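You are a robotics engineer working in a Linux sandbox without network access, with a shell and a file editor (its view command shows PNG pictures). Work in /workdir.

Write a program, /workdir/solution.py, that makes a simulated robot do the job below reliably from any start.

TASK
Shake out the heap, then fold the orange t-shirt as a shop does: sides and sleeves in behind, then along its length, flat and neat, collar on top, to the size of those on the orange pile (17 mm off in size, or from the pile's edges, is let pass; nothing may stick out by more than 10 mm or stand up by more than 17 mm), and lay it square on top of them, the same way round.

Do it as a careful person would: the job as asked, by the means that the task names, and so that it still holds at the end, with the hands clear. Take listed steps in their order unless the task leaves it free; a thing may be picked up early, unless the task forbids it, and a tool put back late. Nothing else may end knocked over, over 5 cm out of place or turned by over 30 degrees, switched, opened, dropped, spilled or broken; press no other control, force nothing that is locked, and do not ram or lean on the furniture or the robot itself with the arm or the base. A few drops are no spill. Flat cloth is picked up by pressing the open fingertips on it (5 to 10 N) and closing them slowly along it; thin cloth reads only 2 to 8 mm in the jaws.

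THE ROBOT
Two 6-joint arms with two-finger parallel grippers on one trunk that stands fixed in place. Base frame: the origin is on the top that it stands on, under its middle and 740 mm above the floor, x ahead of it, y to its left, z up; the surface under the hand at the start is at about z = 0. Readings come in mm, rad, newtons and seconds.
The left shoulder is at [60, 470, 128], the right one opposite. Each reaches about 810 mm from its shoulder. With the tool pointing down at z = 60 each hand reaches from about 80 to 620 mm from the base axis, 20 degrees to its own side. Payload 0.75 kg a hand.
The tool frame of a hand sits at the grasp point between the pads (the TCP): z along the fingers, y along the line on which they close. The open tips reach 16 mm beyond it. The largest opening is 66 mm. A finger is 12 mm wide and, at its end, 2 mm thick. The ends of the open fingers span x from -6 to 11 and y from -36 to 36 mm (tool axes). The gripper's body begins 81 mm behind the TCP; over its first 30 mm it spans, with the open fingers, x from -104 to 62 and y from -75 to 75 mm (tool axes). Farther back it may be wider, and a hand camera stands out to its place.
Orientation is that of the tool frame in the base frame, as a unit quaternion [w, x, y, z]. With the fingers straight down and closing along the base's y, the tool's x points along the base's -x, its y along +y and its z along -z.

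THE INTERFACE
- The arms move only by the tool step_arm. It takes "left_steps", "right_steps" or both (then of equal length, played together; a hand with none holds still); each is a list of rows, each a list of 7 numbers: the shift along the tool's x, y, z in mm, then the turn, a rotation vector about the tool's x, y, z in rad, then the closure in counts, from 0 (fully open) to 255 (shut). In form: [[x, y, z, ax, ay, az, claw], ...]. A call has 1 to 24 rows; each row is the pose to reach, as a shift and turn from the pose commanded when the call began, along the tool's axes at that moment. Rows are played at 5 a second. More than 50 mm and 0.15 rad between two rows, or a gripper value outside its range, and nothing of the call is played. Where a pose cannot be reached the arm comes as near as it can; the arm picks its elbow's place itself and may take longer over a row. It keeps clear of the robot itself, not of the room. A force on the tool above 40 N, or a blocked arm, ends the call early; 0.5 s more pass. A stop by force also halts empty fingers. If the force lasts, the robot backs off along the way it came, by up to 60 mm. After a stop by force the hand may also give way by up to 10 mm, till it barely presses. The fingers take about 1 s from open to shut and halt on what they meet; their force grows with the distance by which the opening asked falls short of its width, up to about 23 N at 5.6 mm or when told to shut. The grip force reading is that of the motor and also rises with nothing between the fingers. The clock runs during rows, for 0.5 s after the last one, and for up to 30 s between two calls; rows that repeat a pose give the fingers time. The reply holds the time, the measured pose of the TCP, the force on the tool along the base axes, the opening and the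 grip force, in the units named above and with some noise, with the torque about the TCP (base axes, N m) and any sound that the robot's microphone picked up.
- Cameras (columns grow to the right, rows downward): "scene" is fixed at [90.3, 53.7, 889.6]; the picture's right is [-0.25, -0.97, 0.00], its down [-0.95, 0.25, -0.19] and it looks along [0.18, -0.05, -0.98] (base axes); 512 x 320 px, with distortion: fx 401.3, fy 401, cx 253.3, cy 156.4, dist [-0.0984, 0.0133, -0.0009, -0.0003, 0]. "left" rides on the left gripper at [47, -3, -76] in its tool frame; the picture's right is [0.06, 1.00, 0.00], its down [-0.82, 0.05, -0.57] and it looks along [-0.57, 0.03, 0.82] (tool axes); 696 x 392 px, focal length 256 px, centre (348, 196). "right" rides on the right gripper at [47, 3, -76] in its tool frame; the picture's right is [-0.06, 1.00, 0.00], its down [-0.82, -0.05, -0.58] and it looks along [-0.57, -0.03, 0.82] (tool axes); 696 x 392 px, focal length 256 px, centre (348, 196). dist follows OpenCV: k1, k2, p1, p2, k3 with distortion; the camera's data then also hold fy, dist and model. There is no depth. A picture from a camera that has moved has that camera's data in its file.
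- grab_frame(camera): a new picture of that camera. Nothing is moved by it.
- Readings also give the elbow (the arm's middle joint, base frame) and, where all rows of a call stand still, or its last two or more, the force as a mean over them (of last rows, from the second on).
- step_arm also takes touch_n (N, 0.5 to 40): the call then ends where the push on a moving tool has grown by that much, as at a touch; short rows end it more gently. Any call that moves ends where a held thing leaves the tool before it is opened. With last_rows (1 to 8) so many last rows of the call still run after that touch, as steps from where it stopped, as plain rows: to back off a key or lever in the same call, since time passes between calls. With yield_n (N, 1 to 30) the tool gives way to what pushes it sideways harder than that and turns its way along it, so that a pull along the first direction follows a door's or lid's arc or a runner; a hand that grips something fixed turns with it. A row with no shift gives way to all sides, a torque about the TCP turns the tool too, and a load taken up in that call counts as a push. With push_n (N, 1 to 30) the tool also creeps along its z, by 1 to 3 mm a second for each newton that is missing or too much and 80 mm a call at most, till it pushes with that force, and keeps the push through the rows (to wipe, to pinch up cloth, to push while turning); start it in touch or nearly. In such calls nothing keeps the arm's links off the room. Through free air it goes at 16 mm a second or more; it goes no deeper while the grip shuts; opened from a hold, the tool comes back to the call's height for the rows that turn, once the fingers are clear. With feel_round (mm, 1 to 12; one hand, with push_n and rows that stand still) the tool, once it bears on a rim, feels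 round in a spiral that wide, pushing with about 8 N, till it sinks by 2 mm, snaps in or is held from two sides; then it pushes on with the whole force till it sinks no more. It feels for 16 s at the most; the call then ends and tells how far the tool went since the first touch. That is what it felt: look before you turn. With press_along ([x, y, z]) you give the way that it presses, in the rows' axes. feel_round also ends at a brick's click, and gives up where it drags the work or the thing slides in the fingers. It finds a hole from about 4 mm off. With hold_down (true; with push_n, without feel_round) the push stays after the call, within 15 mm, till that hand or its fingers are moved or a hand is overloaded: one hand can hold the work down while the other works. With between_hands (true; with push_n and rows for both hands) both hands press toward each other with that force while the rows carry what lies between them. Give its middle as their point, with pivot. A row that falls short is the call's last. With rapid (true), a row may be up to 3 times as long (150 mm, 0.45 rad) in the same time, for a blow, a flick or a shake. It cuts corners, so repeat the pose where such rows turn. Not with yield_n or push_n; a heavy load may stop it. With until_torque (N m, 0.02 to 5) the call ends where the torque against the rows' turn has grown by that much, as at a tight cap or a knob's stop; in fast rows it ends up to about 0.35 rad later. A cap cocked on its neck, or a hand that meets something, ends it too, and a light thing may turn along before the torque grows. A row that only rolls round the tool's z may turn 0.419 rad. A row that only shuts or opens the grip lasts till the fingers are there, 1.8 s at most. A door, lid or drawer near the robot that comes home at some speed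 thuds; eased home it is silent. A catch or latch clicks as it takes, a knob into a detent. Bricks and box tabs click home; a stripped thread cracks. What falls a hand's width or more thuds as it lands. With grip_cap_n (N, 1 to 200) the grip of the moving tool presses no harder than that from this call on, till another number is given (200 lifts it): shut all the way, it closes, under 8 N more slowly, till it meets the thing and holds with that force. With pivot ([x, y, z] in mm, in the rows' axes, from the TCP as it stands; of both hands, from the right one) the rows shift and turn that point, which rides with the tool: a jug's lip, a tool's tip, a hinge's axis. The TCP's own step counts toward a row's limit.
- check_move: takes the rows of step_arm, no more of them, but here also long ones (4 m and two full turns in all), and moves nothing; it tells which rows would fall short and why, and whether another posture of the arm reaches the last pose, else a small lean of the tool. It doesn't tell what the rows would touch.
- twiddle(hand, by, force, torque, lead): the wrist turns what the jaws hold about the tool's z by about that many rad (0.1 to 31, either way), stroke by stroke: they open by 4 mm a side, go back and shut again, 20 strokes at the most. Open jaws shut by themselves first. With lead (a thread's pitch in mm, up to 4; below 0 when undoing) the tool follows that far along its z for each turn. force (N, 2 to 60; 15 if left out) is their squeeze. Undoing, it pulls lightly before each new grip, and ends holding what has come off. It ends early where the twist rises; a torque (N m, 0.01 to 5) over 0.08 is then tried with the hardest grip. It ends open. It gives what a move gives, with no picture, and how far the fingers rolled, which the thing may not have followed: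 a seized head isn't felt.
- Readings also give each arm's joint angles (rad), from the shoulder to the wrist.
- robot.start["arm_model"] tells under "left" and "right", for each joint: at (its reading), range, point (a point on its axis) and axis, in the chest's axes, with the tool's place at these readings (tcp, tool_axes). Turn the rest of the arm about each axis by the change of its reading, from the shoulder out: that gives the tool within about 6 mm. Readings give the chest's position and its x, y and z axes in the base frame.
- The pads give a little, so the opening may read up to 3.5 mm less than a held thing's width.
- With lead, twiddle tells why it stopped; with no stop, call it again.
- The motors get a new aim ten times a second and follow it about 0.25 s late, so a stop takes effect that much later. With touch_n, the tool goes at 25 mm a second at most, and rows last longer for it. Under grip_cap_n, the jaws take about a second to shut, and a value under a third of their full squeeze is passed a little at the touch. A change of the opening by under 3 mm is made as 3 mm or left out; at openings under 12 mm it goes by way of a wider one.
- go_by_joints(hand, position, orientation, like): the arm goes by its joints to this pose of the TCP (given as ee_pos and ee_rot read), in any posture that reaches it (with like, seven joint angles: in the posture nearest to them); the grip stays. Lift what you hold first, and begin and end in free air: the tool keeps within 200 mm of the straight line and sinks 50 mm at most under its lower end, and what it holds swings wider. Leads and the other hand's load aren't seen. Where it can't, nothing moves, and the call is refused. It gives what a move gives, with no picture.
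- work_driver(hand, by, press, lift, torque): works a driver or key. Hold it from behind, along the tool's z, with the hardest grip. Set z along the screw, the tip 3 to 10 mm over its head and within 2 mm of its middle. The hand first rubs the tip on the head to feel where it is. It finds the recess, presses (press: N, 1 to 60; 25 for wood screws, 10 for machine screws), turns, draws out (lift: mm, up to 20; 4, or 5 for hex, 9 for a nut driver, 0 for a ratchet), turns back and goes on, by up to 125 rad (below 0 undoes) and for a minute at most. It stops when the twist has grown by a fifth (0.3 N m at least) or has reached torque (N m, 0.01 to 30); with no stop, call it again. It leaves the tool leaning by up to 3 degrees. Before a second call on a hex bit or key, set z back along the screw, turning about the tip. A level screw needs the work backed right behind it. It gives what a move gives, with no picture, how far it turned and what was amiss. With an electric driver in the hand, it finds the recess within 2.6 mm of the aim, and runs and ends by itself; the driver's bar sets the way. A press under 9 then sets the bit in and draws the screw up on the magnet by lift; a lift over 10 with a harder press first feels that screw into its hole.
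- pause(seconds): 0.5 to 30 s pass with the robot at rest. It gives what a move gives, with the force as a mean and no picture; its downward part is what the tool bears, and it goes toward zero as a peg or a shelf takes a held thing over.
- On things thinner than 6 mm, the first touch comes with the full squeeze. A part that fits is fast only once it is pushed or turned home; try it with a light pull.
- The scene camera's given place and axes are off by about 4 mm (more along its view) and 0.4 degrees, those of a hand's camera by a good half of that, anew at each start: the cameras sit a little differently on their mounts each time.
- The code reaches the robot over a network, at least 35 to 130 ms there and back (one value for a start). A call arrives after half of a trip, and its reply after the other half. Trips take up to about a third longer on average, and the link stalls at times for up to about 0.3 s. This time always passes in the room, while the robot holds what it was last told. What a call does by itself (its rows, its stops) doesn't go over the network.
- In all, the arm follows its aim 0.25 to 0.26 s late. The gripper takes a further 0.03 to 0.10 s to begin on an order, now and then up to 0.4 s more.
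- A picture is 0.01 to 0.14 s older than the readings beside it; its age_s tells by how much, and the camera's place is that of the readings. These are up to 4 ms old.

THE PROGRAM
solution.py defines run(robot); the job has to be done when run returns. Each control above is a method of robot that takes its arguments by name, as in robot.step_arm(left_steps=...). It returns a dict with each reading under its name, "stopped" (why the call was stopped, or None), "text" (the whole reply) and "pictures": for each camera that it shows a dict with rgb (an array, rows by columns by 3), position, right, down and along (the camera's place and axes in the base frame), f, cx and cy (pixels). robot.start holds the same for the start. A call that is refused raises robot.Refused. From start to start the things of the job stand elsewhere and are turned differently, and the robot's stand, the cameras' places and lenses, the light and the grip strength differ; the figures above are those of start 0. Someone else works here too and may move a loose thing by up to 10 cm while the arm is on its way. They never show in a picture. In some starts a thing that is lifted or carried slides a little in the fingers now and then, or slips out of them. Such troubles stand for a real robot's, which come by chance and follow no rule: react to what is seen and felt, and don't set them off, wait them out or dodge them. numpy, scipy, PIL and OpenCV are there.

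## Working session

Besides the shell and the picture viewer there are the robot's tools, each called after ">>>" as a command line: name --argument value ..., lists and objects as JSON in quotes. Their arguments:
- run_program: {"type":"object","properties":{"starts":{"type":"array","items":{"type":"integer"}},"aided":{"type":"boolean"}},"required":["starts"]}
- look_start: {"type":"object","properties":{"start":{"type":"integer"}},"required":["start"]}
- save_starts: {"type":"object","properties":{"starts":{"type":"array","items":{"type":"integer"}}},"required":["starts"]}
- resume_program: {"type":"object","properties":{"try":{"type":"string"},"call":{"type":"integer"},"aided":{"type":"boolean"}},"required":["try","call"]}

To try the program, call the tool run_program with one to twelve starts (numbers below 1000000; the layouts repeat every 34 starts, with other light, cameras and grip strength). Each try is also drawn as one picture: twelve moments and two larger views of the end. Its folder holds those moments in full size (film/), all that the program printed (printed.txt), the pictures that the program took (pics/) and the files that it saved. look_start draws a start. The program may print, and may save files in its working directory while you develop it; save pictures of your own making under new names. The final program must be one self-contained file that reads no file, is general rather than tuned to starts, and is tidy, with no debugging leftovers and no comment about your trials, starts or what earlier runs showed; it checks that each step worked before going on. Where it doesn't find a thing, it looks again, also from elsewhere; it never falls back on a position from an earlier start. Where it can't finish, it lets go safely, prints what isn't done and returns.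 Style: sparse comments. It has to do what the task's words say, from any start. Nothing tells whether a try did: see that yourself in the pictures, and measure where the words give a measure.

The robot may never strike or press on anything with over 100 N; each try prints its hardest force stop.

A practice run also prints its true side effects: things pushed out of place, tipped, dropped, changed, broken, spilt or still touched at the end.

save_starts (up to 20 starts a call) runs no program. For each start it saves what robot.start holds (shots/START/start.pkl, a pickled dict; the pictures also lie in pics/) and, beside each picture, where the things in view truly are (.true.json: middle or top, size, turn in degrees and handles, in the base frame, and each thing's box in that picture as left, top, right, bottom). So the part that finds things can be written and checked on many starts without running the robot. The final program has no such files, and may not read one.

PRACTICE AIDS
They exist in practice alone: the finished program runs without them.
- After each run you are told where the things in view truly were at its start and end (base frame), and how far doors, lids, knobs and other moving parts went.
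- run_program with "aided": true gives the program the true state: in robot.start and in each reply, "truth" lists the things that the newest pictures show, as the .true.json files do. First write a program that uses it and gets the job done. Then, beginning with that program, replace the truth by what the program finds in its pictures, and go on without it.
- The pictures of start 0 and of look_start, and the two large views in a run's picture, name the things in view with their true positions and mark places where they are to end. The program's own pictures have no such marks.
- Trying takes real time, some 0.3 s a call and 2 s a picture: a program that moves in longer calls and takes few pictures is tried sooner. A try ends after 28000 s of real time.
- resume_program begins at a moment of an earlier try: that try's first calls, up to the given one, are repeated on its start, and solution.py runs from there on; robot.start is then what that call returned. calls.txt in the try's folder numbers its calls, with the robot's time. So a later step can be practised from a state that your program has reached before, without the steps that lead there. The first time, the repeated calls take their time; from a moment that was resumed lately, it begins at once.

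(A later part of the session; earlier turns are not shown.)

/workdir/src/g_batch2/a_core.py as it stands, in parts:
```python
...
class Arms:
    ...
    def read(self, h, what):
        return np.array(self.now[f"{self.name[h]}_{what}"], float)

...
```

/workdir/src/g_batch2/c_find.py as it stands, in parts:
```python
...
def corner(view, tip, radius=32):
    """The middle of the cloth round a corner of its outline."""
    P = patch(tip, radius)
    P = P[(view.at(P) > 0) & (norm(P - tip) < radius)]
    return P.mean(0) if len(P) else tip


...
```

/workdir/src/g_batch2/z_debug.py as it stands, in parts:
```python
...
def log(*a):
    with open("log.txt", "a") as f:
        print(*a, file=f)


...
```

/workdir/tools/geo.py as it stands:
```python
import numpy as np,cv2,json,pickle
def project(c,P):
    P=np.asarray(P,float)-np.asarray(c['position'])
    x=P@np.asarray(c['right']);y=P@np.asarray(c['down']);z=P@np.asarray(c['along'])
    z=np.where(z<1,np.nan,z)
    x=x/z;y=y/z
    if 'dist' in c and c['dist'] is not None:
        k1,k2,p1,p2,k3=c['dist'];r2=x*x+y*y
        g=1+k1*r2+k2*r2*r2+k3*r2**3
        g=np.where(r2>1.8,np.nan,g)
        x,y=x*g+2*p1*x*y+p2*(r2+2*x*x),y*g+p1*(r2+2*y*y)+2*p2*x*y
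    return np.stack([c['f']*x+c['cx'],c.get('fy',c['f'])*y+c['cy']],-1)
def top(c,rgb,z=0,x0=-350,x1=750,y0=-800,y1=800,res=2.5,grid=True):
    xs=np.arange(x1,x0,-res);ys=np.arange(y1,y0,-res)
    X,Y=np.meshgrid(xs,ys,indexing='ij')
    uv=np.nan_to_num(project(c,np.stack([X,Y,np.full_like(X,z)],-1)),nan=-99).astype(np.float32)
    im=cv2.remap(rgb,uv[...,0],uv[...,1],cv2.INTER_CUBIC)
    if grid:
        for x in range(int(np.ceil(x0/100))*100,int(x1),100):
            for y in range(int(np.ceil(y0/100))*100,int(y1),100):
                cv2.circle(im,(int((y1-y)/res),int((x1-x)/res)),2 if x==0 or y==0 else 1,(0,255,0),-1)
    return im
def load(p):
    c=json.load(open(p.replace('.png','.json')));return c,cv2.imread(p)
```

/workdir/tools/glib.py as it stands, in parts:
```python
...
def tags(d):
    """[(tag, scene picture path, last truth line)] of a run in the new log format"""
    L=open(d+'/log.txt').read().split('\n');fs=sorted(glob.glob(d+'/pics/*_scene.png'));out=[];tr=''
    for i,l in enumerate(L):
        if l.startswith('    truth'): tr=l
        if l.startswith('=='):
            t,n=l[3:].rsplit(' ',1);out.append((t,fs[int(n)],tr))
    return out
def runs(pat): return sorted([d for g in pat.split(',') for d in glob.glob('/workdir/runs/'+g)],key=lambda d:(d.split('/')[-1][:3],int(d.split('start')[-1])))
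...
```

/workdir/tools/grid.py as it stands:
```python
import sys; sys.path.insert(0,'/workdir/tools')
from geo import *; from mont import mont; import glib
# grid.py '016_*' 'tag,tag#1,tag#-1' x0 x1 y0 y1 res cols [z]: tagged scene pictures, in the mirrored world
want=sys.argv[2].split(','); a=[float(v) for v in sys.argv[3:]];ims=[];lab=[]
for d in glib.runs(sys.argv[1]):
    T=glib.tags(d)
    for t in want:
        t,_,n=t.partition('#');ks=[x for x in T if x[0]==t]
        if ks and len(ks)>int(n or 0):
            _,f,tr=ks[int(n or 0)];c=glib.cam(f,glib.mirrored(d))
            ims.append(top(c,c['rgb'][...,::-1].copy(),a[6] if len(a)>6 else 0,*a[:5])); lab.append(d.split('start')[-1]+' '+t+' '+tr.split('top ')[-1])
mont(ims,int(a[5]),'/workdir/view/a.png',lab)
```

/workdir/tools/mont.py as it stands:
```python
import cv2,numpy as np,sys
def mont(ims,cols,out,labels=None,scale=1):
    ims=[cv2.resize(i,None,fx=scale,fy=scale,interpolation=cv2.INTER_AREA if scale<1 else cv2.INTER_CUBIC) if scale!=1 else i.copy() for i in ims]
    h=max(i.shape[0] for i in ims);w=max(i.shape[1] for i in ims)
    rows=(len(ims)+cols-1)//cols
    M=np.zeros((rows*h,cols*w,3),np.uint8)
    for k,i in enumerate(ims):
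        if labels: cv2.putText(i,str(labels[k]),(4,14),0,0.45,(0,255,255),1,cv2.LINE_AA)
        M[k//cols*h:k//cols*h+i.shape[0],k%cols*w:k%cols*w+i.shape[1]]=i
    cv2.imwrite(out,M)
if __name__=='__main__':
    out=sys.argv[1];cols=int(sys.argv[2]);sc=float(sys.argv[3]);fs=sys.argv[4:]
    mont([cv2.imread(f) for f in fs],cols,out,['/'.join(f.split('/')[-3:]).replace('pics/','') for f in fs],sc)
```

View /workdir/view/a.png

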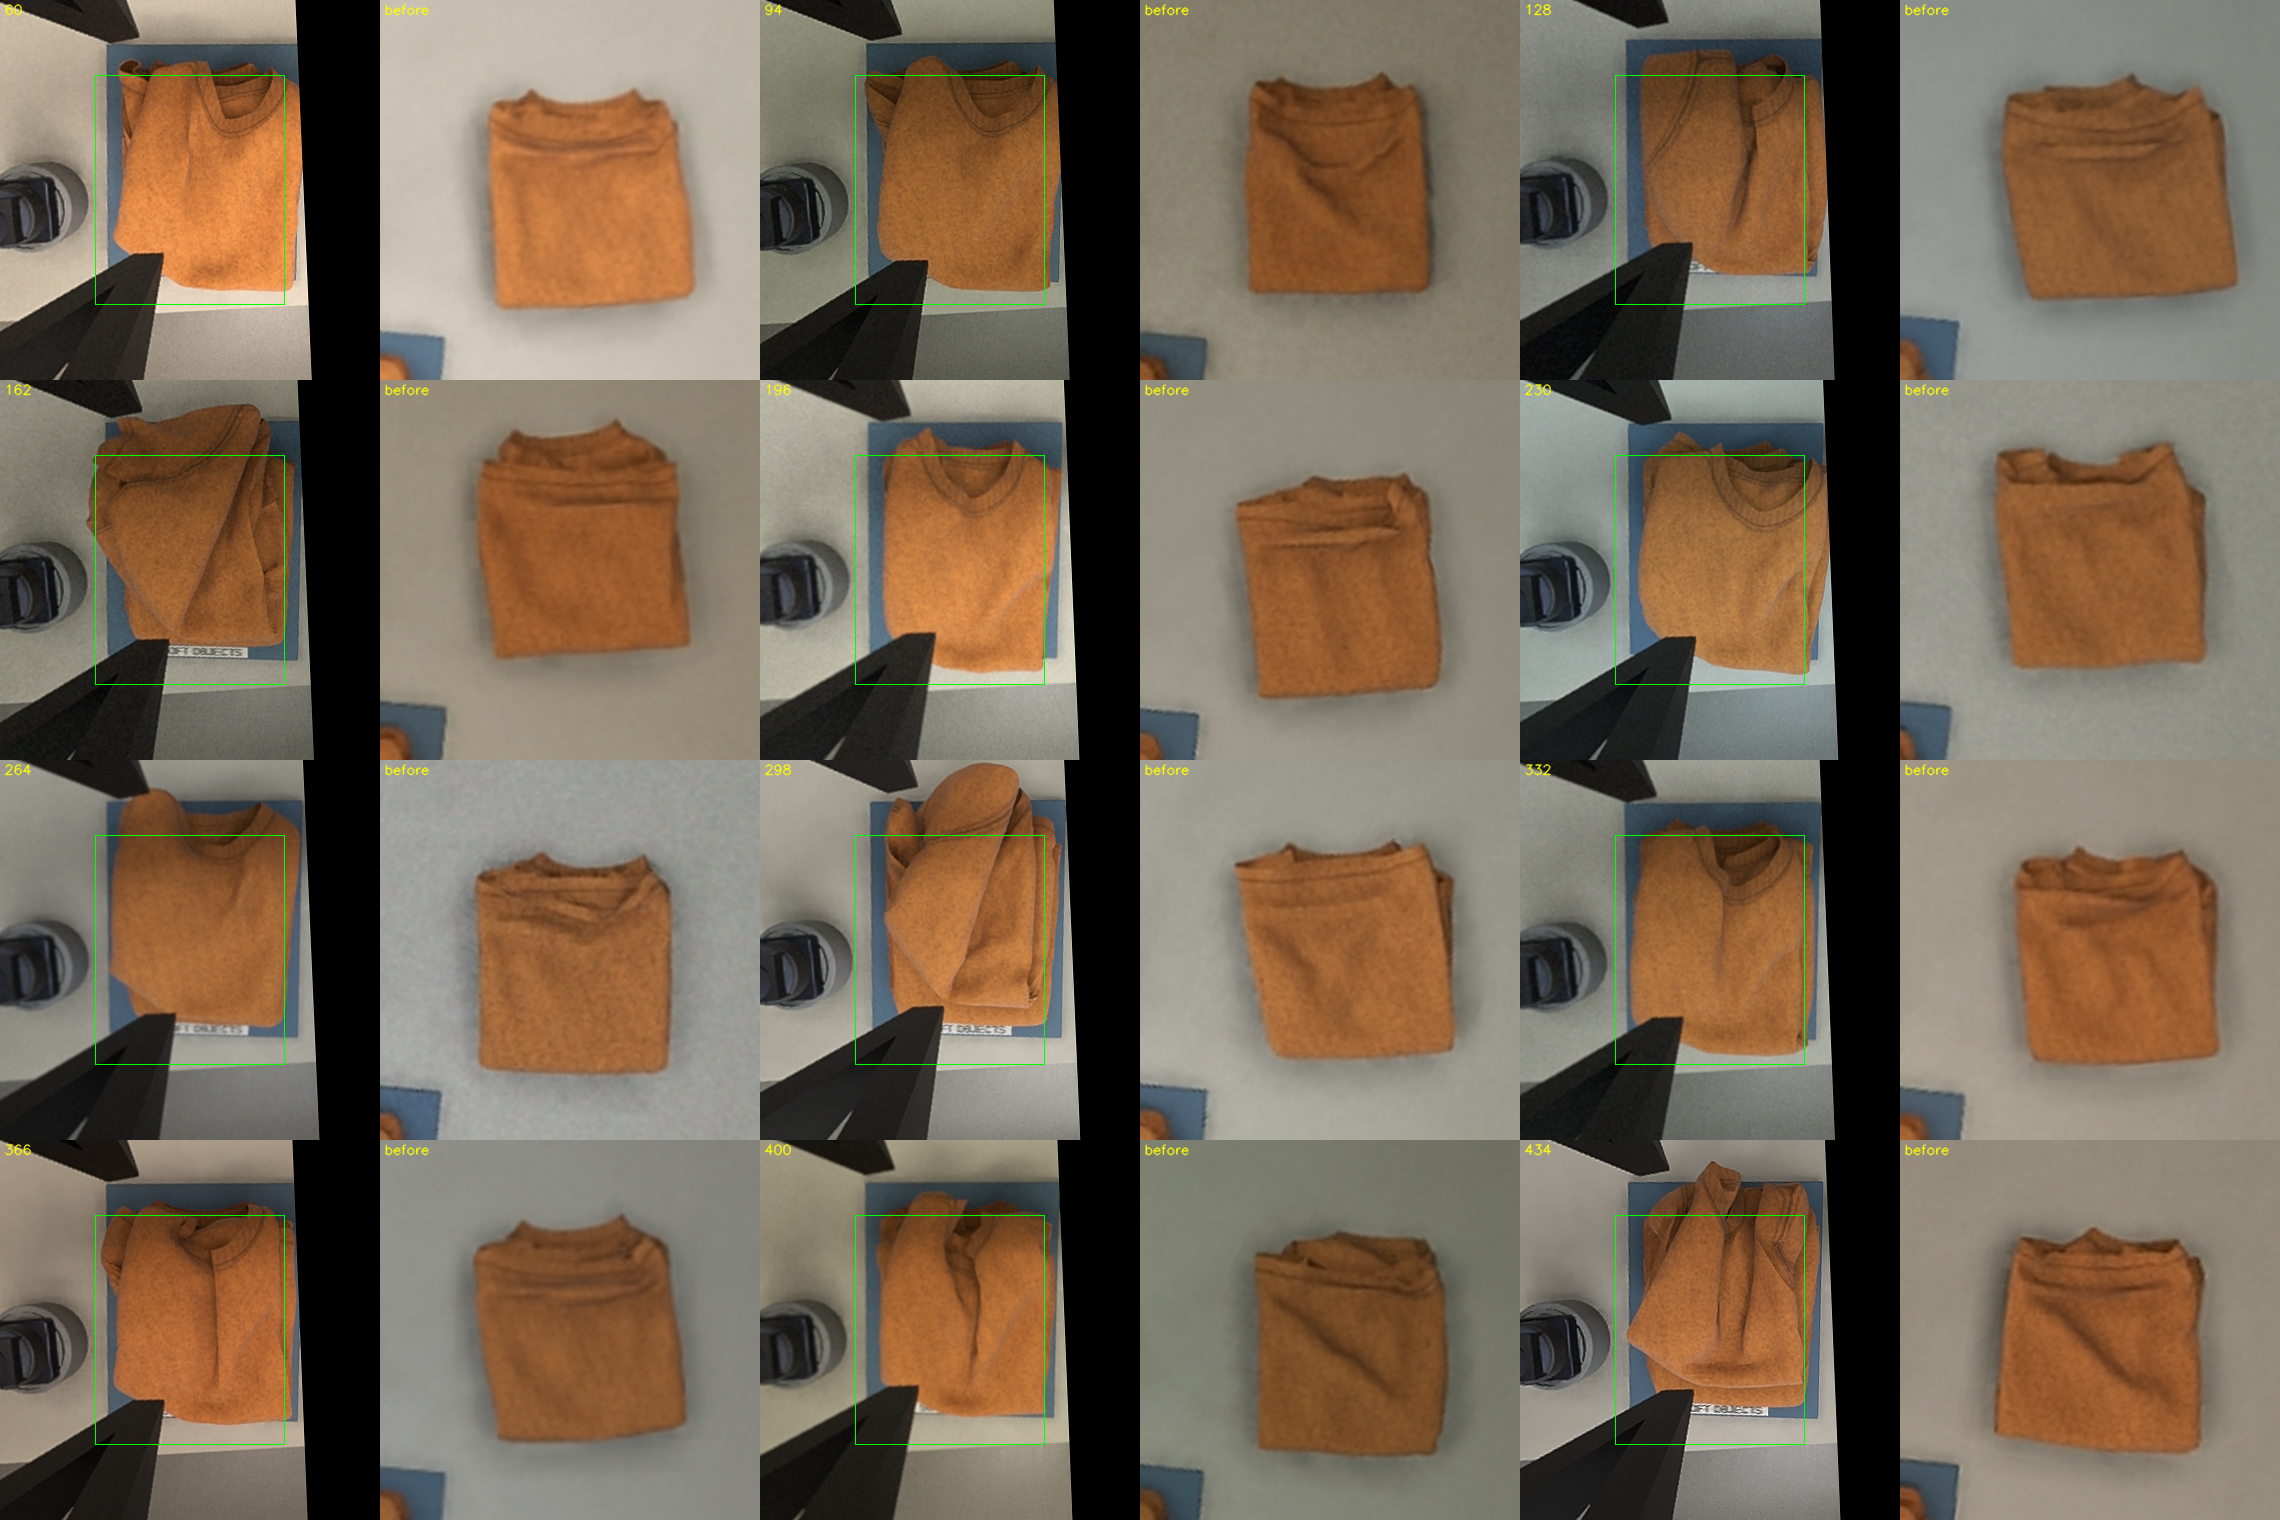

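```bash
cd /workdir; python3 - <<'E'
import sys; sys.path.insert(0,'tools')
import glib,re
for d in glib.runs('020_*'):
    L=open(d+'/log.txt').read()
    T=glib.tags(d)
    print(d[-3:],re.search(r"'cuff': \d+",L).group(0),[(t,tr.split('top ')[-1]) for t,f,tr in T if t in('flat','strip','stack')],re.findall(r'\nstrip \d+ \d+',L),re.findall(r'hem corner.*',L))
E
cat tools/ed.py tools/variants.py tools/build.py; grep -v truth runs/020_start126/log.txt | cut -c1-220 | tail -42
```

```text
102 'cuff': 0 [('flat', '27.0'), ('flat', '25.0'), ('strip', '28.0'), ('stack', '44.0'), ('stack', '44.0')] ['\nstrip 435 186'] ['hem corner 257 cuff 338']
103 'cuff': 0 [('flat', '31.0'), ('flat', '29.0'), ('flat', '30.0'), ('strip', '42.0'), ('stack', '45.0'), ('stack', '44.0')] ['\nstrip 430 185'] ['hem corner 264 cuff 333']
104 'cuff': 20 [('flat', '31.0'), ('flat', '24.0'), ('strip', '39.0'), ('stack', '52.0'), ('stack', '52.0')] ['\nstrip 426 184'] ['hem corner 262 cuff 322']
105 'cuff': 0 [('flat', '32.0'), ('flat', '28.0'), ('strip', '42.0'), ('stack', '49.0'), ('stack', '45.0')] ['\nstrip 430 180'] ['hem corner 259 cuff 321']
107 'cuff': 20 [('flat', '35.0'), ('flat', '25.0'), ('flat', '31.0'), ('strip', '35.0'), ('stack', '40.0'), ('stack', '39.0')] ['\nstrip 431 196'] ['hem corner 273 cuff 315']
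110 'cuff': 20 [('flat', '27.0'), ('flat', '25.0'), ('strip', '40.0'), ('stack', '58.0')] ['\nstrip 429 182'] ['hem corner 258 cuff 319']
113 'cuff': 20 [('flat', '23.0'), ('flat', '24.0'), ('strip', '31.0'), ('stack', '44.0'), ('stack', '42.0')] ['\nstrip 434 197'] ['hem corner 261 cuff 323']
114 'cuff': 0 [('flat', '33.0'), ('flat', '26.0'), ('flat', '26.0'), ('strip', '35.0'), ('stack', '45.0'), ('stack', '45.0')] ['\nstrip 436 187'] ['hem corner 250 cuff 340']
119 'cuff': 0 [('flat', '24.0'), ('flat', '22.0'), ('strip', '38.0'), ('stack', '41.0'), ('stack', '45.0')] ['\nstrip 430 189'] ['hem corner 257 cuff 334']
123 'cuff': 0 [('flat', '30.0'), ('flat', '26.0'), ('flat', '30.0'), ('strip', '30.0'), ('stack', '51.0'), ('stack', '55.0')] ['\nstrip 427 181'] ['hem corner 237 cuff 343']
124 'cuff': 20 [('flat', '49.0'), ('flat', '38.0'), ('flat', '40.0'), ('strip', '49.0'), ('stack', '50.0')] ['\nstrip 387 202'] ['hem corner 230 cuff 283']
126 'cuff': 20 [('flat', '31.0'), ('flat', '21.0'), ('strip', '32.0'), ('stack', '38.0'), ('stack', '39.0')] ['\nstrip 433 176'] ['hem corner 266 cuff 331']
def sub(f,a,b,n=1):
    s=open(f).read(); assert s.count(a)>=1,(f,a); open(f,'w').write(s.replace(a,b) if n==0 else s.replace(a,b,n))
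def between(f,a,b,new):
    s=open(f).read(); i=s.index(a); j=s.index(b,i); open(f,'w').write(s[:i]+new+s[j:])
import sys,pickle,numpy as np
# variants.py "{start:{...},...}"
V=eval(sys.argv[1]);ids={}
for k,n in enumerate(V):
    ids[int(np.asarray(pickle.load(open(f'/workdir/shots/{n}/start.pkl','rb'))['pictures']['scene']['position']).dot([7,13,29]))]=k
assert len(ids)==len(V)
open('/workdir/g/z_variants.txt','w').write(f'VARIANTS = {list(V.values())}\nIDS = {ids}\n')
import glob,sys,re
def source(debug=True):
    parts=[open(f).read() for f in sorted(glob.glob('/workdir/g/[a-y]_*.py'))]
    s=''.join(parts)
    if debug: return s+open('/workdir/g/z_debug.py').read()+(open('/workdir/g/z_variants.txt').read() if len(glob.glob('/workdir/g/z_variants.txt')) else '')
    return ''.join(l for l in s.splitlines(True) if '# DEBUG' not in l)
if __name__=='__main__':
    open('/workdir/solution.py','w').write(source('final' not in sys.argv))
[t=214.8 r=2116] 11r  | l [53,-112,47] e[1,8,-14] op 3.2 F[1,-10,-2] | r [85,-256,47] e[-5,-3,7] op 4.8 F[-2,-2,0]
[t=215.8 r=2132] 2r  | l [58,-118,44] e[1,10,-8] op 3.2 F[-2,6,-1] | r [96,-251,24] e[-5,-3,6] op 5.0 F[-3,-3,2]
== landed 17
[t=217.7 r=2161] 5r  | l [111,-100,59] e[2,7,-19] op 40.3 F[2,-10,-2] | r [149,-233,38] e[-4,-2,4] op 40.2 F[-4,-3,0]
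[t=218.9 r=2162] 3r  | l [111,-100,149] e[3,7,-24] op 40.3 F[0,1,-4] | r [149,-233,128] e[-2,-3,-2] op 40.2 F[-1,0,-4]
[t=223.1 r=2166] 16r  | l [300,530,250] e[-3,3,2] op 65.9 F[-4,-1,-3] | r [300,-530,250] e[-4,1,1] op 65.9 F[-4,1,-3]
== laid 18
    strain 2
[t=227.7 r=2171] 19r  | r [-120,-250,362] e[0,-1,2] op 65.9 F[0,-5,-6]
overhang [-12.   2.] -0.01
    strain 0
[t=233.4 r=2177] 24r  | r [-158,-257,233] e[-1,0,7] op 65.9 F[-1,0,2]
[t=237.0 r=2180] 15r  | r [-177,-260,92] e[-1,-1,8] op 65.9 F[-2,1,3]
[t=238.4 r=2183] 3r  | r [-177,-260,187] e[0,-1,-12] op 65.9 F[0,0,-5]
    sight {'right': ([-177.0, -260.0, 58.0], [3.0, -14.0])}
    strain 0
[t=240.4 r=2185] 7r  | r [-91,-248,82] e[-1,-1,3] op 55.8 F[-1,0,3]
[t=244.5 r=2223] 17r ['push_n','press_along'] | r [-90,-248,63] e[-1,1,-14] op 0.0 F[-2,0,4]
[t=245.3 r=2231] 1r  | r [-90,-248,72] e[3,-3,-3] op 0.0 F[1,0,-4]
GRIP right op 0.0 in 18 side 1
    strain 0
[t=246.4 r=2236] 2r  | r [-88,-247,83] e[0,-1,6] op 62.2 F[-2,2,3]
[t=250.4 r=2273] 17r ['push_n','press_along'] | r [-87,-247,63] e[-1,0,-14] op 0.0 F[-2,1,7]
[t=251.2 r=2279] 1r  | r [-87,-247,72] e[3,-3,-2] op 0.0 F[1,1,-4]
GRIP right op 0.0 in 20 side 1
    strain 4
[t=252.9 r=2285] 4r  | r [-85,-250,74] e[0,-1,8] op 64.2 F[0,2,3]
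[t=257.1 r=2334] 17r ['push_n','press_along'] | r [-84,-250,63] e[0,1,-9] op 0.0 F[0,0,12]
[t=257.9 r=2340] 1r  | r [-84,-250,72] e[3,-4,-3] op 0.0 F[1,1,-4]
GRIP right op 0.0 in 23 side -3
TROUBLE the fingers did not get the cloth
[t=260.0 r=2350] 3r  | l [300,530,250] e[1,7,3] op 65.9 F[-2,0,0] | r [-84,-250,72] e[2,-4,-1] op 65.9 F[0,0,-4]
[t=261.2 r=2353] 3r  | l [300,530,340] e[0,6,2] op 65.9 F[-4,0,-6] | r [-84,-250,162] e[1,-3,-4] op 65.9 F[0,1,-4]
[t=263.1 r=2355] 23r  | l [300,530,250] e[3,7,83] op 65.9 F[3,2,5] | r [300,-530,250] e[-336,250,-76] op 65.9 F[-4,4,3]
    TIGHT right -29 row 3 [[-35.0, -277.0, 171.0]]
    ! right hand out of reach, approached as far as the arm can: row 5 (row 5: joint 6 at its end (1 is at the shoulder); short by 8.0 mm and 0.087 rad)
[t=263.9 r=2356] 18r  | l [300,530,250] e[3,7,81] op 65.9 F[5,3,6] | r [300,-530,250] e[-335,249,-76] op 65.9 F[-4,4,4]
    TIGHT right -29 row 0 [[-21.0, -288.0, 176.0]]
    ! right hand out of reach, approached as far as the arm can: row 1 (row 1: joint 6 at its end (1 is at the shoulder); short by 18.0 mm and 0.087 rad)
[t=264.8 r=2358] 18r  | l [300,530,250] e[4,7,77] op 65.9 F[5,2,5] | r [300,-530,250] e[-336,249,-76] op 65.9 F[-3,4,2]
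    TIGHT right -29 row 0 [[-21.0, -288.0, 176.0]]
    ! right hand out of reach, approached as far as the arm can: row 1 (row 1: joint 6 at its end (1 is at the shoulder); short by 17.0 mm and 0.07 rad)
```

```bash
cd /workdir; python3 tools/grid.py '020_*' 'strip' 130 430 80 420 0.7 4 15
```

```text
(no output)
```

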